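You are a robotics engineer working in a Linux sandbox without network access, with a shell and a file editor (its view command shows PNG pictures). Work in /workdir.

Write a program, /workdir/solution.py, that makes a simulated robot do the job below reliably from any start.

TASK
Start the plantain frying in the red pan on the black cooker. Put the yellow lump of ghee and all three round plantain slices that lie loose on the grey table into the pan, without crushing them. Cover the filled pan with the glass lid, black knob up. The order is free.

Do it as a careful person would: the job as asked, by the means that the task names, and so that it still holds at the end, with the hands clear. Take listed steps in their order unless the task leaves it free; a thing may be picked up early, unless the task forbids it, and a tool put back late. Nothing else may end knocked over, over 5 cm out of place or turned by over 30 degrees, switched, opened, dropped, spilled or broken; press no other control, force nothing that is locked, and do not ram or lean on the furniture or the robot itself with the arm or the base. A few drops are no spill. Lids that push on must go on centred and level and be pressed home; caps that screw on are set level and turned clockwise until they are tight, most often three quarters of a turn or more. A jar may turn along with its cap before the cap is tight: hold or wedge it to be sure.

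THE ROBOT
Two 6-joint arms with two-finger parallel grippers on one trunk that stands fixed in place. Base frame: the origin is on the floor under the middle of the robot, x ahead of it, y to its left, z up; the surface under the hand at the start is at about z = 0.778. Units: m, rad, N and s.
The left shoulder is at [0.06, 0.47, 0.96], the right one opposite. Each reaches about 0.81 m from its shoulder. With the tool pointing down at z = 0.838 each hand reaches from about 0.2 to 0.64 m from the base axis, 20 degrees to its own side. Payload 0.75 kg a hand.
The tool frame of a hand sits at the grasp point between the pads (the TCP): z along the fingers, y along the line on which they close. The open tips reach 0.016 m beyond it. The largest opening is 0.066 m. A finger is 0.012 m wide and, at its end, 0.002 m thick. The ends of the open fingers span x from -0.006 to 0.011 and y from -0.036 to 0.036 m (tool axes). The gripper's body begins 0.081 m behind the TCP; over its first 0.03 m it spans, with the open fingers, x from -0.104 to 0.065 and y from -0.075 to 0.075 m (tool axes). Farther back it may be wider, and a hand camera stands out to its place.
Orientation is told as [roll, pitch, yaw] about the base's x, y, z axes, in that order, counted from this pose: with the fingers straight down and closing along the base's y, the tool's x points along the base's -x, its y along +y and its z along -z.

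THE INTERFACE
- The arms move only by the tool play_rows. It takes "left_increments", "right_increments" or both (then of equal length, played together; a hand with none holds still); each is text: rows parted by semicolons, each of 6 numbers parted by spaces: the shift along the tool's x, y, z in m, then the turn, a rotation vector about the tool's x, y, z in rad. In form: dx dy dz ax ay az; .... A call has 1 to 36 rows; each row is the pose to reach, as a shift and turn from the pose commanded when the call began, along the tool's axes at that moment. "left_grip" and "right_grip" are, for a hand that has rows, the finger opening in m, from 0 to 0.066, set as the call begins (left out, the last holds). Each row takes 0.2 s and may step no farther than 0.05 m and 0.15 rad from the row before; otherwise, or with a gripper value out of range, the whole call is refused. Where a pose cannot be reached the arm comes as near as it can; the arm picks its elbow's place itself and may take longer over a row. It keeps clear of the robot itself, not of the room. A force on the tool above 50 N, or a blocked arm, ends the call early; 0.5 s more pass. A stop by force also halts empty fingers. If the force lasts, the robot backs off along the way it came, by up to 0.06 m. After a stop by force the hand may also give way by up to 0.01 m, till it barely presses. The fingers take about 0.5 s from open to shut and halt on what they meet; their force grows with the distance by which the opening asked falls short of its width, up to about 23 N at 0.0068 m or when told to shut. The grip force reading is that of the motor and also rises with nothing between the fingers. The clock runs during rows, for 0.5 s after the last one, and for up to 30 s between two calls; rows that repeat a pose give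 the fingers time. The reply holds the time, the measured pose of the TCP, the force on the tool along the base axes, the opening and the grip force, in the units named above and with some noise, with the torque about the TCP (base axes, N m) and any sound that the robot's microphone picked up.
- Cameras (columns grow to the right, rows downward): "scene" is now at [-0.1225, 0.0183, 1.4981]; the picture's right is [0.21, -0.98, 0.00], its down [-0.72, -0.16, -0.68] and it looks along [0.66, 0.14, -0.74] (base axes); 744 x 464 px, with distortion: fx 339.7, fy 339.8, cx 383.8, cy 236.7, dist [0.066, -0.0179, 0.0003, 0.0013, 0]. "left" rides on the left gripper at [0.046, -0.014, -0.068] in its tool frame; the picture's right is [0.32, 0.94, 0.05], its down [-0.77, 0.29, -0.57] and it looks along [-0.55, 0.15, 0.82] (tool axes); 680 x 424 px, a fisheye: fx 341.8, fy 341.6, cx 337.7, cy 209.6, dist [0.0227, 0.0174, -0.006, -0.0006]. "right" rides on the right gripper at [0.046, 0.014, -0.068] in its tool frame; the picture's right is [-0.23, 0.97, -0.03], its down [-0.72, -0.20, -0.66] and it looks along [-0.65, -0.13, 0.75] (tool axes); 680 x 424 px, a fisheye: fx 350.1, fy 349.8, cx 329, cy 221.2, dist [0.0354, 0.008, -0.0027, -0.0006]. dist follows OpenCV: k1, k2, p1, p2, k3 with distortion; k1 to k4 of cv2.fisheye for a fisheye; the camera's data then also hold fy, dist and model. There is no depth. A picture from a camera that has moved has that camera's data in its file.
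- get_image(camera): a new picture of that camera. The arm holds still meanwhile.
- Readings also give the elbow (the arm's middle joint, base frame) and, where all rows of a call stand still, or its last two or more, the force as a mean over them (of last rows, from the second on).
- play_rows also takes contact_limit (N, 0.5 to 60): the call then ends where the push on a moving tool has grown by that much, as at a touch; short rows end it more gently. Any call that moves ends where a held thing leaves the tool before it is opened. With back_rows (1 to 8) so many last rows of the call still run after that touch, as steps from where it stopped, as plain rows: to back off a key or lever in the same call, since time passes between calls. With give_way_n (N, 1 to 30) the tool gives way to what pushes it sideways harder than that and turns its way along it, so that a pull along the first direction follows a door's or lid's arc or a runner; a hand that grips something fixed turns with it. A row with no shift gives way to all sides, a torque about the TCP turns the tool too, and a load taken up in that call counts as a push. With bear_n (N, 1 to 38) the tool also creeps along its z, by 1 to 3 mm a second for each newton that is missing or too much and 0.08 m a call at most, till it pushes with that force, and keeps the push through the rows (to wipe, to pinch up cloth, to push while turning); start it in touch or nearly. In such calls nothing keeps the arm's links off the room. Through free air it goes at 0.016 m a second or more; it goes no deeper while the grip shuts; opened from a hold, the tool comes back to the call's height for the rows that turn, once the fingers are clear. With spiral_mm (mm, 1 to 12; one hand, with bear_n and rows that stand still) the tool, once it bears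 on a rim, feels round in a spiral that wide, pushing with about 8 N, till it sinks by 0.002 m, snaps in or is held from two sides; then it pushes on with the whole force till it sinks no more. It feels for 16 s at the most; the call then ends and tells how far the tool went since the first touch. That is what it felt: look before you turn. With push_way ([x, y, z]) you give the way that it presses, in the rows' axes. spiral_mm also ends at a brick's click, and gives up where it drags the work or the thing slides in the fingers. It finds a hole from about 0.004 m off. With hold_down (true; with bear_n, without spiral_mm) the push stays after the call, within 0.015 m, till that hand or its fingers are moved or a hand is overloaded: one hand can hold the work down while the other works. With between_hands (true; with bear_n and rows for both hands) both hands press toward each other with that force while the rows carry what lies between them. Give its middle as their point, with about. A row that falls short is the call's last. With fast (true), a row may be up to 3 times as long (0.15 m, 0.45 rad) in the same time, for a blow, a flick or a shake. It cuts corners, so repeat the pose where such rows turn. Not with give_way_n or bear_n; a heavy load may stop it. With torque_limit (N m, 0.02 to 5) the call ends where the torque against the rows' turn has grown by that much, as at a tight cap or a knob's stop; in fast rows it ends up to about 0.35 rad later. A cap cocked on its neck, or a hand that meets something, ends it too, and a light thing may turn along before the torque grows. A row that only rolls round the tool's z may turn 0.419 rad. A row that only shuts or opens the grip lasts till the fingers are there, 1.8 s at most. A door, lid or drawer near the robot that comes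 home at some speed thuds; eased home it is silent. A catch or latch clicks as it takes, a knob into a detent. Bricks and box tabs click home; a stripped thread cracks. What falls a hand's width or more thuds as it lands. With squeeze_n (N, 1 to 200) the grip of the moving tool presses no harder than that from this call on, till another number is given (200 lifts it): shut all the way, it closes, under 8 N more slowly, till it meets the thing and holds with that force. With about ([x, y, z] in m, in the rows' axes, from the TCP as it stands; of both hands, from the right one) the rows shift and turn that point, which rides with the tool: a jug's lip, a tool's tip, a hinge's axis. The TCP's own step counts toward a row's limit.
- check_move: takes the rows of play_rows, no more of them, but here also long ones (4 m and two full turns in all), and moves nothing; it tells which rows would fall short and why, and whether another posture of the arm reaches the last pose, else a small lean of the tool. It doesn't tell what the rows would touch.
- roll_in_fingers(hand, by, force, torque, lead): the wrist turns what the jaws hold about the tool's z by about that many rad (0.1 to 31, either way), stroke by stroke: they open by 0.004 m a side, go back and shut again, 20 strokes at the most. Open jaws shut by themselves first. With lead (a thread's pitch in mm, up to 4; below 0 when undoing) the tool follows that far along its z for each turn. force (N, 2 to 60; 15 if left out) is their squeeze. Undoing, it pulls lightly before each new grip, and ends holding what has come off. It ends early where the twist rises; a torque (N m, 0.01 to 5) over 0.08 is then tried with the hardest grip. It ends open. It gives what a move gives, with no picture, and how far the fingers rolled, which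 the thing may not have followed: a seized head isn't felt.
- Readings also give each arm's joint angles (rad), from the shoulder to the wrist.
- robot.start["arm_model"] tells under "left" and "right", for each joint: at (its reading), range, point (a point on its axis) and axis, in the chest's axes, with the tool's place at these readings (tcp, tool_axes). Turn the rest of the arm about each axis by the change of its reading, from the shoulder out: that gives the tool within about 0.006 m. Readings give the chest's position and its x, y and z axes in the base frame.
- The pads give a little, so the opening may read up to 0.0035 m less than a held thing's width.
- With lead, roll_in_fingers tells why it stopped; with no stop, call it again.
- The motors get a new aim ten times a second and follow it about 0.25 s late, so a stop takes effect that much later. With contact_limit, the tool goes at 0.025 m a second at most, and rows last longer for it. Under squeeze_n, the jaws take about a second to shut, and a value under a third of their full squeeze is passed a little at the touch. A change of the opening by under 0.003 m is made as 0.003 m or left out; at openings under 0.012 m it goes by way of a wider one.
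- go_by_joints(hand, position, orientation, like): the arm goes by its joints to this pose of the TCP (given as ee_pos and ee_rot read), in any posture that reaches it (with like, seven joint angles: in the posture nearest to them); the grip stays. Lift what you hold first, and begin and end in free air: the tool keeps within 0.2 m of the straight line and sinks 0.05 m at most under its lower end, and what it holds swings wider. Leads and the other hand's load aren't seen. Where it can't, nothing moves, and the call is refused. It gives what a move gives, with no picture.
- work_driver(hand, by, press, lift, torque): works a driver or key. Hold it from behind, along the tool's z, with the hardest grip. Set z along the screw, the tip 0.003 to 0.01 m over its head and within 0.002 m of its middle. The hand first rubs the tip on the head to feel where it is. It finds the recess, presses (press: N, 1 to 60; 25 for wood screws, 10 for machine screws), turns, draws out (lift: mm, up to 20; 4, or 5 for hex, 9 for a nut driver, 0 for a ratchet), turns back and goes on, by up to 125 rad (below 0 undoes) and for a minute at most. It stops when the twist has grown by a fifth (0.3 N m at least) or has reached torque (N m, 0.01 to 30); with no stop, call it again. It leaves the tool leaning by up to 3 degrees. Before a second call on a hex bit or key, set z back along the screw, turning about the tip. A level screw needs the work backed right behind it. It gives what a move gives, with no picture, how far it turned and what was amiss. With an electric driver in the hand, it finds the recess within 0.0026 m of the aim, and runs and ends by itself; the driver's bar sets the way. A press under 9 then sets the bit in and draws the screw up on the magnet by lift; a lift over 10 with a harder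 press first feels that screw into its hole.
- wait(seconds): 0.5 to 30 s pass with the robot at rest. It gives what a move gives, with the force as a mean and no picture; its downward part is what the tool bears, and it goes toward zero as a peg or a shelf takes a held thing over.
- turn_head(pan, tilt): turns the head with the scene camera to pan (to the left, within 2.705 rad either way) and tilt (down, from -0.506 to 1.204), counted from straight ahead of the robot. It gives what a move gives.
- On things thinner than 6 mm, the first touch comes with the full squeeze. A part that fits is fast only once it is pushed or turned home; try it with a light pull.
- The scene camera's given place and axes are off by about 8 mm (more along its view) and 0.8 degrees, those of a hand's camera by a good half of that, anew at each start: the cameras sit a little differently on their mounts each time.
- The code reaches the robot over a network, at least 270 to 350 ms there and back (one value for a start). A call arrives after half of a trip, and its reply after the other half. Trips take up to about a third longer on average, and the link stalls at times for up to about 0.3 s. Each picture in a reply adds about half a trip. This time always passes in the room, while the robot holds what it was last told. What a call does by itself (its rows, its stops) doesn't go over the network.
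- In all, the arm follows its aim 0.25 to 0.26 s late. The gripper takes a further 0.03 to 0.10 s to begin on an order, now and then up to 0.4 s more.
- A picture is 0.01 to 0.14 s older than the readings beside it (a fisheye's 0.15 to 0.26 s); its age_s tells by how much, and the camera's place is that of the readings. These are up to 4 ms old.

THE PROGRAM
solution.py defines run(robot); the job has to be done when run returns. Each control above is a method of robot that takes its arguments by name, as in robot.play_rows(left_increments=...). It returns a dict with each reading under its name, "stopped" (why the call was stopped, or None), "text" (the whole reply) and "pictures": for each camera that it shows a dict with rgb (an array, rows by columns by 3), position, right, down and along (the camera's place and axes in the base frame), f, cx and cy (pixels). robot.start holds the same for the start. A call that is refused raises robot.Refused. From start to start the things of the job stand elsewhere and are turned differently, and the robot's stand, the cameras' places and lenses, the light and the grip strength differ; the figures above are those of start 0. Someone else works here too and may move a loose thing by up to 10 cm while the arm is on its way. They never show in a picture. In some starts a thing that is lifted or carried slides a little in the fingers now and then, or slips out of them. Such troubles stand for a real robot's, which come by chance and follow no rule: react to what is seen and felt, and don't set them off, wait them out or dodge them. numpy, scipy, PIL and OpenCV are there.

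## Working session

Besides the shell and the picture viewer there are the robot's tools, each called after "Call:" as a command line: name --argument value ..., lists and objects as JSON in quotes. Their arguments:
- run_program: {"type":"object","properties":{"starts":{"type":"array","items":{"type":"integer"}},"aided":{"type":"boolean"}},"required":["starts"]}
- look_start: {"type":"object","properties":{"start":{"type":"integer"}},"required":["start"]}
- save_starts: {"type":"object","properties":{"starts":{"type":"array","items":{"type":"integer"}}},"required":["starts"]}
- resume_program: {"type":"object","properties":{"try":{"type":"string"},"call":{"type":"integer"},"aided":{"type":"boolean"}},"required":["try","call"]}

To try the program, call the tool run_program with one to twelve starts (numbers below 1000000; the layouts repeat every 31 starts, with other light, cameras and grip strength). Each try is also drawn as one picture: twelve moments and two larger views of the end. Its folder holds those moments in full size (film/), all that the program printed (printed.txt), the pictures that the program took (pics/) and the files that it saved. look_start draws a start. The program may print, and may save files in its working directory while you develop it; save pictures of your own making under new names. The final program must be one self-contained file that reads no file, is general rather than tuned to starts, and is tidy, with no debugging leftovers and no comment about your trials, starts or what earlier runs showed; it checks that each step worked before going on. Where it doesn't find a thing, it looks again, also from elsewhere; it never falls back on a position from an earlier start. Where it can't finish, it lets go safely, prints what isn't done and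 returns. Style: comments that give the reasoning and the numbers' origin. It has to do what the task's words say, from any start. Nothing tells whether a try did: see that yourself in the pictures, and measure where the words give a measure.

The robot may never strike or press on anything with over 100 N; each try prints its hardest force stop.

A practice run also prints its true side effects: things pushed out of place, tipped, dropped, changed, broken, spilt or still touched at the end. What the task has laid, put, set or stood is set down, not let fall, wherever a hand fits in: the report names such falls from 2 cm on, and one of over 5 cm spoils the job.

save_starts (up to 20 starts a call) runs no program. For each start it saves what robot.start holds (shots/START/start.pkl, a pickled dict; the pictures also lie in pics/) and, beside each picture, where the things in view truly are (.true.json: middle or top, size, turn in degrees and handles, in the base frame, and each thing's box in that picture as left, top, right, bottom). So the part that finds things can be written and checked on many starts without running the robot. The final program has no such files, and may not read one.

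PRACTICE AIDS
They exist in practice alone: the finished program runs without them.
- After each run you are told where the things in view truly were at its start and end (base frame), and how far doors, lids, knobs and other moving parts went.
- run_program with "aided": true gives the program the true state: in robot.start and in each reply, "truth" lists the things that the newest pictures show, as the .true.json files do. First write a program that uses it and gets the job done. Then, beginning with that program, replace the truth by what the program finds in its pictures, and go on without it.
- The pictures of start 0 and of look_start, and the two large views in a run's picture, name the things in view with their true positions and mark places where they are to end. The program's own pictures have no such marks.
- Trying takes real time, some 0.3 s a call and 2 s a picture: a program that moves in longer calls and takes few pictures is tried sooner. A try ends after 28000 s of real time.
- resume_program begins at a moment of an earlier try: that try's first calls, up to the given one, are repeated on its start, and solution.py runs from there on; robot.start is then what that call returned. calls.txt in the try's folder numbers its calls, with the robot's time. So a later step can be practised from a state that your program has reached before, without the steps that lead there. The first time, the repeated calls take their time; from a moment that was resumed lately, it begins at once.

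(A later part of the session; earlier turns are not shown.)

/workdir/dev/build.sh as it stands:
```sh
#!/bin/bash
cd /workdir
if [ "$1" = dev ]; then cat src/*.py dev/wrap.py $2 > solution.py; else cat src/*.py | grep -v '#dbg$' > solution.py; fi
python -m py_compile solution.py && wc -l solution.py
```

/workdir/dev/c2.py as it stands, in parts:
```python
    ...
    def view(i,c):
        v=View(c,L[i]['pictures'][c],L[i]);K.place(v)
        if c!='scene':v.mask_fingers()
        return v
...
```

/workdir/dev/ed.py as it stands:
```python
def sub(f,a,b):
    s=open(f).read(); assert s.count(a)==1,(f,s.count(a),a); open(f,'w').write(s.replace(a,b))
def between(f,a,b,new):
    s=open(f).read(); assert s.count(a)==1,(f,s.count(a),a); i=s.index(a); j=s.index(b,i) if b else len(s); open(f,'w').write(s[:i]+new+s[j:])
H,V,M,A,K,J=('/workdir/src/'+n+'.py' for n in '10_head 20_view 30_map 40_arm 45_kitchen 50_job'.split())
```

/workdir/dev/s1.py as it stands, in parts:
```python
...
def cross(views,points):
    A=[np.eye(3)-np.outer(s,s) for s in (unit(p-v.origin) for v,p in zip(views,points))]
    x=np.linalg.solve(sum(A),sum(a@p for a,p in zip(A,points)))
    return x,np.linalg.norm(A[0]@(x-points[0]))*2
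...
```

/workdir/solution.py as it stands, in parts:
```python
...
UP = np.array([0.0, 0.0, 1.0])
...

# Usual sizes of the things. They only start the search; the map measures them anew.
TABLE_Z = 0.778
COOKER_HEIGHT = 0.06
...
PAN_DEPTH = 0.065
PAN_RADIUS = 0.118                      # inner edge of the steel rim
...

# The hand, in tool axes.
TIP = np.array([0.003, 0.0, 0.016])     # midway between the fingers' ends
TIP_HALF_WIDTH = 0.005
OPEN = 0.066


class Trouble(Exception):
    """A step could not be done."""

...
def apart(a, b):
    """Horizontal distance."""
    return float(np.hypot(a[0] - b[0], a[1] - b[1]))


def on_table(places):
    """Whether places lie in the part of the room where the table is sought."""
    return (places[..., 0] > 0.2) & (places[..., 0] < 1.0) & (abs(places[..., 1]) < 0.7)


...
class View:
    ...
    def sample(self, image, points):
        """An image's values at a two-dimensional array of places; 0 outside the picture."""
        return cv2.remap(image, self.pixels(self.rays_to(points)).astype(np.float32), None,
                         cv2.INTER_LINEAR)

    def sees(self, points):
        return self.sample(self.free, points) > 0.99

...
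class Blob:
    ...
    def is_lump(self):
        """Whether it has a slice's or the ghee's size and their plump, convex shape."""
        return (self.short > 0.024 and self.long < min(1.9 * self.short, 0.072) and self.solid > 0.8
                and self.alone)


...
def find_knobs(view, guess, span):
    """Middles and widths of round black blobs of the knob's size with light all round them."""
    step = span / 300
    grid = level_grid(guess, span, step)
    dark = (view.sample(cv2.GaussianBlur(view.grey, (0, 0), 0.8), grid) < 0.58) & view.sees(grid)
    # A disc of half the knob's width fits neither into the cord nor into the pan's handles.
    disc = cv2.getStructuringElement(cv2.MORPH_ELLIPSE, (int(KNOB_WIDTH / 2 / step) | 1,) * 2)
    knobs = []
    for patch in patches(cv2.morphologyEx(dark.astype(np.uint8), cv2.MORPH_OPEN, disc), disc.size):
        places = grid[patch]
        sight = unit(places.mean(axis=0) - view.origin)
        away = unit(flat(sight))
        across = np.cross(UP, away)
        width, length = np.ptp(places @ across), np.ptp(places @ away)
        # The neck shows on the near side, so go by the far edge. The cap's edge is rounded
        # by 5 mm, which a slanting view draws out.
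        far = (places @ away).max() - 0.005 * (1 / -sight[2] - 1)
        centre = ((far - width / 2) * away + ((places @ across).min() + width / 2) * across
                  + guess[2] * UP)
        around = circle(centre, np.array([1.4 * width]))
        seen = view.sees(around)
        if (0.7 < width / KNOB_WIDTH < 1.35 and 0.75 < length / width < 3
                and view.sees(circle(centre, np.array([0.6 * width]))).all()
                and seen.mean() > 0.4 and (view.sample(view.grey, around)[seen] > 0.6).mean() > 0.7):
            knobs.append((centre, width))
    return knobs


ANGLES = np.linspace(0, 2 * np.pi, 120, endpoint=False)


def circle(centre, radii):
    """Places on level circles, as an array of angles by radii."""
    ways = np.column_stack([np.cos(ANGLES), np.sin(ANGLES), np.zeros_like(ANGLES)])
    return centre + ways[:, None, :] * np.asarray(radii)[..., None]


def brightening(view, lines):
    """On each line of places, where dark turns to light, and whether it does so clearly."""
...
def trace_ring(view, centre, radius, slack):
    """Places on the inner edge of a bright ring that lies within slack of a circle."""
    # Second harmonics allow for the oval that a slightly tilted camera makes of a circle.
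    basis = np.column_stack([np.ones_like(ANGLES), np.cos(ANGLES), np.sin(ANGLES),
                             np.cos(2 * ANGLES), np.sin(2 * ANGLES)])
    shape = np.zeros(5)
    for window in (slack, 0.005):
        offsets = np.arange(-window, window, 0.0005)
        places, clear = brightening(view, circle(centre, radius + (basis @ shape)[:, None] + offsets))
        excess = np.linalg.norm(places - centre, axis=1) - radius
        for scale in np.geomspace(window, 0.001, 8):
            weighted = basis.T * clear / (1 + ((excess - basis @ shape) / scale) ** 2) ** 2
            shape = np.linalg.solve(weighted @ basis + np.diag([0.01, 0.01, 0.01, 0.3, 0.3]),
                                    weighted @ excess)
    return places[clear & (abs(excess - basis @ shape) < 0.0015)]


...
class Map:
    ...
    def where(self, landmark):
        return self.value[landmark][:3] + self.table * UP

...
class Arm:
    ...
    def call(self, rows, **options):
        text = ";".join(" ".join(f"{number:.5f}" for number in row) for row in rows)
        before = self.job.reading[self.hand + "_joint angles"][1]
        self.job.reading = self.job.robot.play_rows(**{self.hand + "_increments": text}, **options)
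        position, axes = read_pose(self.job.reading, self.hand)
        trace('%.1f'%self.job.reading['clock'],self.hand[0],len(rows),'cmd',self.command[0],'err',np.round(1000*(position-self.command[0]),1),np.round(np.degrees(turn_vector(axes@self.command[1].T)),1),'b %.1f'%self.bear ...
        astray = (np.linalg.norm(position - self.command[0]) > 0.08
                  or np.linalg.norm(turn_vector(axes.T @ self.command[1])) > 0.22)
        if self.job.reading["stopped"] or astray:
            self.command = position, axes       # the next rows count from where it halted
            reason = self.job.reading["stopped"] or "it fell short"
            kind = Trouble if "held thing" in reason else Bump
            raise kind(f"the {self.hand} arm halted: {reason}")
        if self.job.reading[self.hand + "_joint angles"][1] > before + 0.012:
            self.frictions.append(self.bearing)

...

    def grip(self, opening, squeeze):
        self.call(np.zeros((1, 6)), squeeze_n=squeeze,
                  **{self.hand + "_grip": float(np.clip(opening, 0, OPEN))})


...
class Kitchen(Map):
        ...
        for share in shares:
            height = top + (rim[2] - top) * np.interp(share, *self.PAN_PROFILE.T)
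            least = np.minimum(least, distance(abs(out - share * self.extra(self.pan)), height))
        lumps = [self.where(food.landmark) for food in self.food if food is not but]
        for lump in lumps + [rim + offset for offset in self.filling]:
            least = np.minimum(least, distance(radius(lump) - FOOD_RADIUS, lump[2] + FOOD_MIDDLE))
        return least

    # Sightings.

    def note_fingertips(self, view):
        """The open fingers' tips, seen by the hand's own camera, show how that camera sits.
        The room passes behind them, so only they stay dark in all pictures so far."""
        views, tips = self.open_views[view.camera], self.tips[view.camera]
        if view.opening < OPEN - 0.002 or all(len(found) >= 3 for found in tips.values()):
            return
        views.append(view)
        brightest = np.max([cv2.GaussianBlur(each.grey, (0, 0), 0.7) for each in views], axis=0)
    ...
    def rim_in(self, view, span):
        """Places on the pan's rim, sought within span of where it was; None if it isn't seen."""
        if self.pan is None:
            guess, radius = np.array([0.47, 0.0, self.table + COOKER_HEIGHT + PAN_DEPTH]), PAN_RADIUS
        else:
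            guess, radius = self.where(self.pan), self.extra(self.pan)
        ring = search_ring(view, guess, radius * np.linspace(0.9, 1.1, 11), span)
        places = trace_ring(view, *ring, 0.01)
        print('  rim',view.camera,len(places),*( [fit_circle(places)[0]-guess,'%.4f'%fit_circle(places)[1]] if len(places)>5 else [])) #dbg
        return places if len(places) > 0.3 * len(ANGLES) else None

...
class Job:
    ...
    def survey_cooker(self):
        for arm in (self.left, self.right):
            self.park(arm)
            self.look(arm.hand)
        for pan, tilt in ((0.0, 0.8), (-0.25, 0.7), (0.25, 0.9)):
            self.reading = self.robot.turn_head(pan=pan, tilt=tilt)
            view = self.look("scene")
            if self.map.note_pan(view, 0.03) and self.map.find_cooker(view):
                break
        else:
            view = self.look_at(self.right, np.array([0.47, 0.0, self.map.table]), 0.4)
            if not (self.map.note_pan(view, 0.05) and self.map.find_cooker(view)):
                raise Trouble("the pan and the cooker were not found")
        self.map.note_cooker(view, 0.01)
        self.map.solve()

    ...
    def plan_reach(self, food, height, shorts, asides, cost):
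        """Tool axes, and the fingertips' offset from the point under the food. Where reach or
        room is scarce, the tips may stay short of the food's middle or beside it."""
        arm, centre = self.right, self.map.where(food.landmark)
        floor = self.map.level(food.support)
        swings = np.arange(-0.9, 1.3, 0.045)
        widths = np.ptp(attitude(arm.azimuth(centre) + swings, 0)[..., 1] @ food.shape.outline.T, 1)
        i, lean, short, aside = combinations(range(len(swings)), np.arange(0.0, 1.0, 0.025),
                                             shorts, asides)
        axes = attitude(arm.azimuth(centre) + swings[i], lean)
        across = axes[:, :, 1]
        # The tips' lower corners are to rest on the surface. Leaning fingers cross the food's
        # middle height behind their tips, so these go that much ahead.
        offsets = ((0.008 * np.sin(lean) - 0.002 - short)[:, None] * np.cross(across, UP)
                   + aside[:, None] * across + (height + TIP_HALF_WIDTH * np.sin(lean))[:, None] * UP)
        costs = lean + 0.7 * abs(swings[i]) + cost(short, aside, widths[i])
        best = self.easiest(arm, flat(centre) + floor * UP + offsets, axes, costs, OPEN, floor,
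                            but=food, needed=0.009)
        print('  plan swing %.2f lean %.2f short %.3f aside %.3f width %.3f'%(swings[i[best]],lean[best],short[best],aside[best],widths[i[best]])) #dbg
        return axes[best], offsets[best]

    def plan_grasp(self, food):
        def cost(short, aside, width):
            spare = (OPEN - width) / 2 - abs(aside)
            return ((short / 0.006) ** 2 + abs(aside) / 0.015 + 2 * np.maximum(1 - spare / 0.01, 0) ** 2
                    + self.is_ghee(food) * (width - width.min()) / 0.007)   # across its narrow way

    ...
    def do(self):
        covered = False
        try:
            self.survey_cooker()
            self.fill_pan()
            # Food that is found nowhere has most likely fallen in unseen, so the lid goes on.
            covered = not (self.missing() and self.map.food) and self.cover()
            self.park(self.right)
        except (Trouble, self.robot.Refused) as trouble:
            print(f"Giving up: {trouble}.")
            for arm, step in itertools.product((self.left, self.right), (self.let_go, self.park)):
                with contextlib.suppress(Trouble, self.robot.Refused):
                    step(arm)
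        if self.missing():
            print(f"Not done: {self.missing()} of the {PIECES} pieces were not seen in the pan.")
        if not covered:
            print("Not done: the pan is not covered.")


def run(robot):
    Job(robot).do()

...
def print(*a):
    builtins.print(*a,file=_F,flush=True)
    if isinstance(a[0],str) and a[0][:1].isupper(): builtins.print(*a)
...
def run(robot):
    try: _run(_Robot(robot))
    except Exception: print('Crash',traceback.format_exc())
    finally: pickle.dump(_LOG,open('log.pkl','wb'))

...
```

View /workdir/runs/027_start19/film.png

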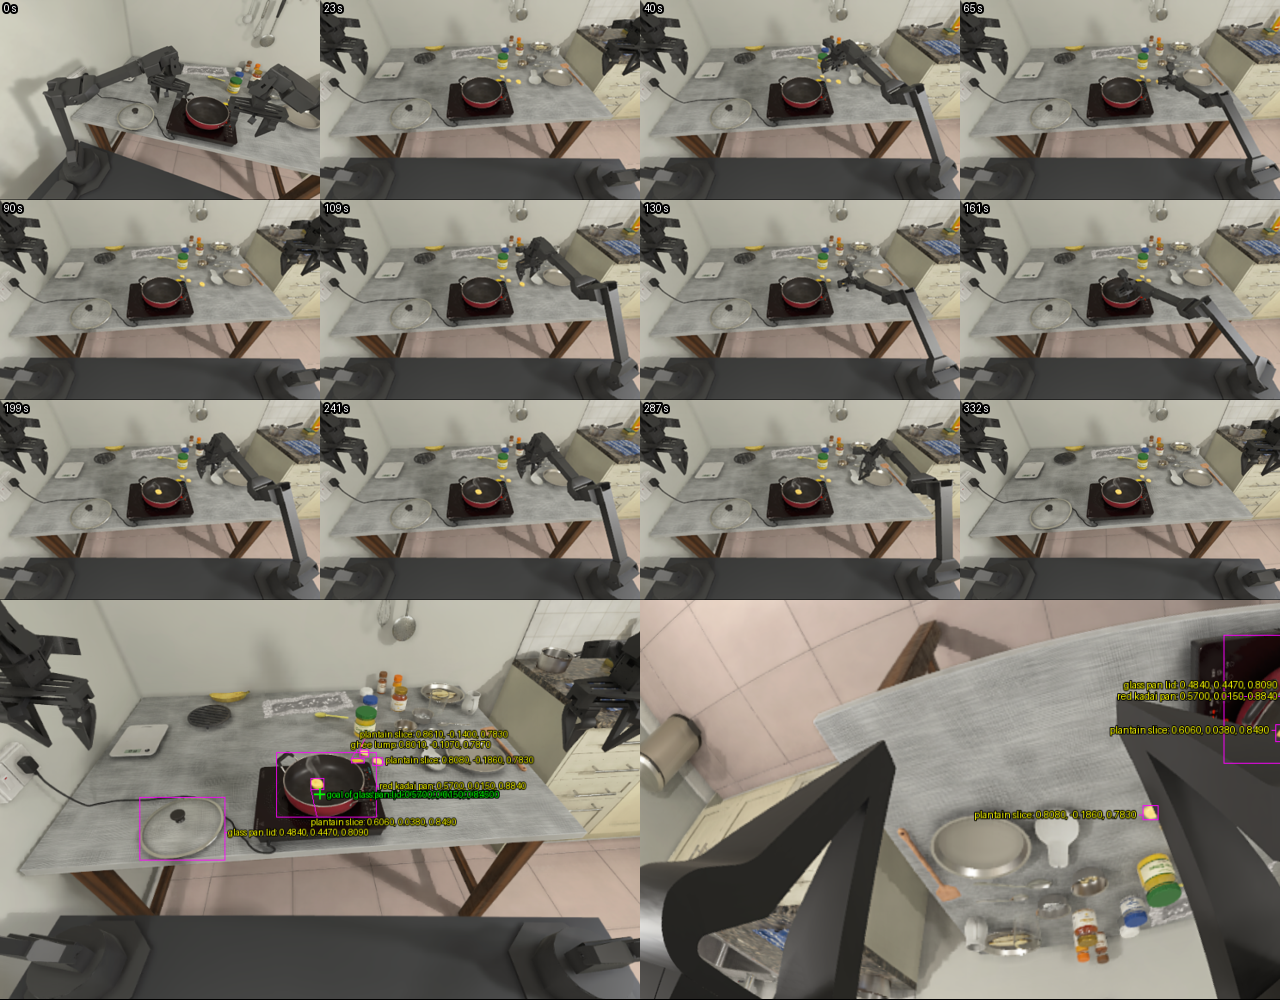

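```bash
cd /workdir && dev/build.sh && for f in src/*.py; do grep -v '#dbg$' $f | awk -v f=$f 'length>100{print f": "$0}'; done; grep -n 'print(' solution.py; python - <<'E'
import ast,re
s=open('/workdir/solution.py').read();t=ast.parse(s)
names=[n.name for n in ast.walk(t) if isinstance(n,(ast.FunctionDef,ast.ClassDef))]+[x.id for n in t.body if isinstance(n,ast.Assign) for x in n.targets]
names+=[n.attr for n in ast.walk(t) if isinstance(n,ast.Attribute) and isinstance(n.ctx,ast.Store)]
print('unused',[n for n in set(names) if len(re.findall(r'\b'+n+r'\b',s))<2])
for f in ast.walk(t):
    if isinstance(f,ast.FunctionDef):
        st={n.id for n in ast.walk(f) if isinstance(n,ast.Name) and isinstance(n.ctx,ast.Store)}|{a.arg for a in f.args.args};ld={n.id for n in ast.walk(f) if isinstance(n,ast.Name) and isinstance(n.ctx,ast.Load)}
        if st-ld-{'_'}: print(f.name,st-ld)
E
```

```text
1678 solution.py
src/20_view.py:                 and seen.mean() > 0.4 and (view.sample(view.grey, around)[seen] > 0.6).mean() > 0.7):
src/20_view.py:         places, clear = brightening(view, circle(centre, radius + (basis @ shape)[:, None] + offsets))
src/40_arm.py:         """Rows count from the last command, which drifts where one falls short; this sets it anew."""
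src/45_kitchen.py:             guess, radius = np.array([0.47, 0.0, self.table + COOKER_HEIGHT + PAN_DEPTH]), PAN_RADIUS
src/50_job.py:             arm.swing_up(0.015)                 # else the tips sink onto it and drag it as they open
src/50_job.py:         world.food = sorted(found, key=lambda food: apart(world.where(food.landmark), corner))[:wanted]
src/50_job.py:                    + aside[:, None] * across + (height + TIP_HALF_WIDTH * np.sin(lean))[:, None] * UP)
src/50_job.py:             return ((short / 0.006) ** 2 + abs(aside) / 0.015 + 2 * np.maximum(1 - spare / 0.01, 0) ** 2
1503:                print(f"Looking again: {trouble}.")
1648:                print(f"Looking again: {trouble}.")
1667:            print(f"Giving up: {trouble}.")
1672:            print(f"Not done: {self.missing()} of the {PIECES} pieces were not seen in the pan.")
1674:            print("Not done: the pan is not covered.")
unused ['run']
```

```bash
cd /workdir/dev && python - <<'E'
from ed import *
sub(H,'''TIP = np.array([0.003, 0.0, 0.016])     # midway between the fingers' ends
TIP_HALF_WIDTH = 0.005
OPEN = 0.066
''','''TIP = np.array([0.003, 0.0, 0.016])     # midway between the fingers' ends
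TIP_HALF_WIDTH = 0.005
OPEN = 0.066
FULL_SQUEEZE = 200                      # this value of squeeze_n lifts the limit on the grip

ANGLES = np.linspace(0, 2 * np.pi, 120, endpoint=False)     # 6 mm apart on the pan's rim
''')
sub(H,'# The hand, in tool axes.',"# The hand, in tool axes, from the robot's data.")
sub(V,'''ANGLES = np.linspace(0, 2 * np.pi, 120, endpoint=False)


def circle(centre, radii):
    """Places on level circles, as an array of angles by radii."""
    ways = np.column_stack([np.cos(ANGLES), np.sin(ANGLES), np.zeros_like(ANGLES)])
    return centre + ways[:, None, :] * np.asarray(radii)[..., None]


''','')
sub(H,'''def on_table(places):''','''def circle(centre, radii):
    """Places on level circles, as an array of angles by radii."""
    ways = np.column_stack([np.cos(ANGLES), np.sin(ANGLES), np.zeros_like(ANGLES)])
    return centre + ways[:, None, :] * np.asarray(radii)[..., None]


def on_table(places):''')
sub(V,'''        seen = view.sees(around)
        if (0.7''','''        seen, light = view.sees(around), view.sample(view.grey, around) > 0.6
        if (0.7''')
sub(V,"(view.sample(view.grey, around)[seen] > 0.6).mean() > 0.7):","light[seen].mean() > 0.7):")
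sub(V,'''        offsets = np.arange(-window, window, 0.0005)
        places, clear = brightening(view, circle(centre, radius + (basis @ shape)[:, None] + offsets))
''','''        radii = radius + (basis @ shape)[:, None] + np.arange(-window, window, 0.0005)
        places, clear = brightening(view, circle(centre, radii))
''')
sub(V,'''        """Whether it has a slice's or the ghee's size and their plump, convex shape."""''',
'''        """Whether it is plump and convex, and near the 4 to 5 cm of a slice or the ghee."""''')
sub(A,'''"""Rows count from the last command, which drifts where one falls short; this sets it anew."""''',
'''"""Set the command anew: rows count from it, and it drifts where one falls short."""''')
sub(A,'''        astray = (np.linalg.norm''','''        # Twice as far off as friction and load leave a free arm.
        astray = (np.linalg.norm''')
sub(A,'def grip(self, opening, squeeze):','def grip(self, opening, squeeze=FULL_SQUEEZE):')
s=open(J).read();print(s.count(', 200)'));open(J,'w').write(s.replace(', 200)',')'))
sub(K,'''        if self.pan is None:
            guess, radius = np.array([0.47, 0.0, self.table + COOKER_HEIGHT + PAN_DEPTH]), PAN_RADIUS
''','''        if self.pan is None:
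            guess, radius = AHEAD + (self.table + COOKER_HEIGHT + PAN_DEPTH) * UP, PAN_RADIUS
''')
sub(H,'''
# Usual sizes''','''AHEAD = np.array([0.47, 0.0, 0.0])      # middle of the area that both hands reach

# Usual sizes''')
sub(J,"np.array([0.47, 0.0, self.map.table])","AHEAD + self.map.table * UP")
sub(J,"# else the tips sink onto it and drag it as they open","# or the opening tips sink onto it and drag it")
sub(J,'''        world.food = sorted(found, key=lambda food: apart(world.where(food.landmark), corner))[:wanted]
''','''        found.sort(key=lambda food: apart(world.where(food.landmark), corner))
        world.food = found[:wanted]
''')
sub(J,'''        offsets = ((0.008 * np.sin(lean) - 0.002 - short)[:, None] * np.cross(across, UP)
                   + aside[:, None] * across + (height + TIP_HALF_WIDTH * np.sin(lean))[:, None] * UP)
''','''        offsets = ((0.008 * np.sin(lean) - 0.002 - short)[:, None] * np.cross(across, UP)
                   + (height + TIP_HALF_WIDTH * np.sin(lean))[:, None] * UP
                   + aside[:, None] * across)
''')
sub(J,'''            spare = (OPEN - width) / 2 - abs(aside)
            return ((short / 0.006) ** 2 + abs(aside) / 0.015 + 2 * np.maximum(1 - spare / 0.01, 0) ** 2
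''','''            tight = np.maximum(1 - ((OPEN - width) / 2 - abs(aside)) / 0.01, 0)     # 1 cm is ample
            return ((short / 0.006) ** 2 + abs(aside) / 0.015 + 2 * tight ** 2
''')
sub(J,"/ 0.007)   # across its narrow way","/ 0.007)   # its narrow way")
sub(J,'''        except (Trouble, self.robot.Refused) as trouble:
            print(f"Giving up''','''        except Exception as trouble:            # whatever it is, the hands let go and get clear
            print(f"Giving up''')
sub(K,'''    # Sightings.
''','''    # Sightings. In each, doubt is how far off the camera's own error may show a thing: 6 mm
    # for the head once it is in the map, and up to 5 cm for a hand, whose arm errs by degrees.
''')
E
cd /workdir && dev/build.sh && awk 'length>100' solution.py; grep -n -i 'dbg\|trace(\|report(\|truth' solution.py; grep -n -B3 '^# ------' solution.py | head -50
python - <<'E'
# replay an earlier log through the final build, to catch typos offline
import pickle,sys
sys.path.insert(0,'/workdir')
import solution
L=pickle.load(open('/workdir/runs/029_start9/log.pkl','rb'))
class Stop(BaseException):pass
class R:
    start=L[0][2];Refused=KeyError;i=0;diff=0
    def __getattr__(s,name):
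        def f(**k):
            R.i+=1
            if R.i>=len(L) or L[R.i][0]!=name: print('diverged at',R.i,'of',len(L),'differing calls',R.diff);raise Stop
            R.diff+=str(k)!=str(L[R.i][1]);return L[R.i][2]
        return f
try: solution.run(R());print('end',R.i,R.diff)
except Stop: pass
E
```

```text
6
1683 solution.py
48-    """A hand has met something where it expected free room."""
49-
50-
51:# ---------------------------------------------------------------- geometry
--
113-                     for sign in (1, -1) for depth in (thickness, 0.0)])
114-
115-
116:# ---------------------------------------------------------------- pictures
--
440-    return 0
441-
442-
443:# ---------------------------------------------------------------- the map
--
580-            self.place(view)
581-
582-
583:# ---------------------------------------------------------------- the arms
--
789-                  **{self.hand + "_grip": float(np.clip(opening, 0, OPEN))})
790-
791-
792:# ---------------------------------------------------------------- what is where
--
1042-        return offset
1043-
1044-
1045:# ---------------------------------------------------------------- the job
diverged at 43 of 211 differing calls 0
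```

```bash
cd /workdir && cp solution.py dev/final_031.py && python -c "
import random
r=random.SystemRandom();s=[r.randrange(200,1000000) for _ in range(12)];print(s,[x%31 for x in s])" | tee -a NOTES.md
```

```text
[585560, 328301, 830836, 157187, 544745, 170138, 554199, 14430, 26940, 895038, 977084, 623844] [1, 11, 5, 17, 13, 10, 12, 15, 1, 6, 26, 0]
```

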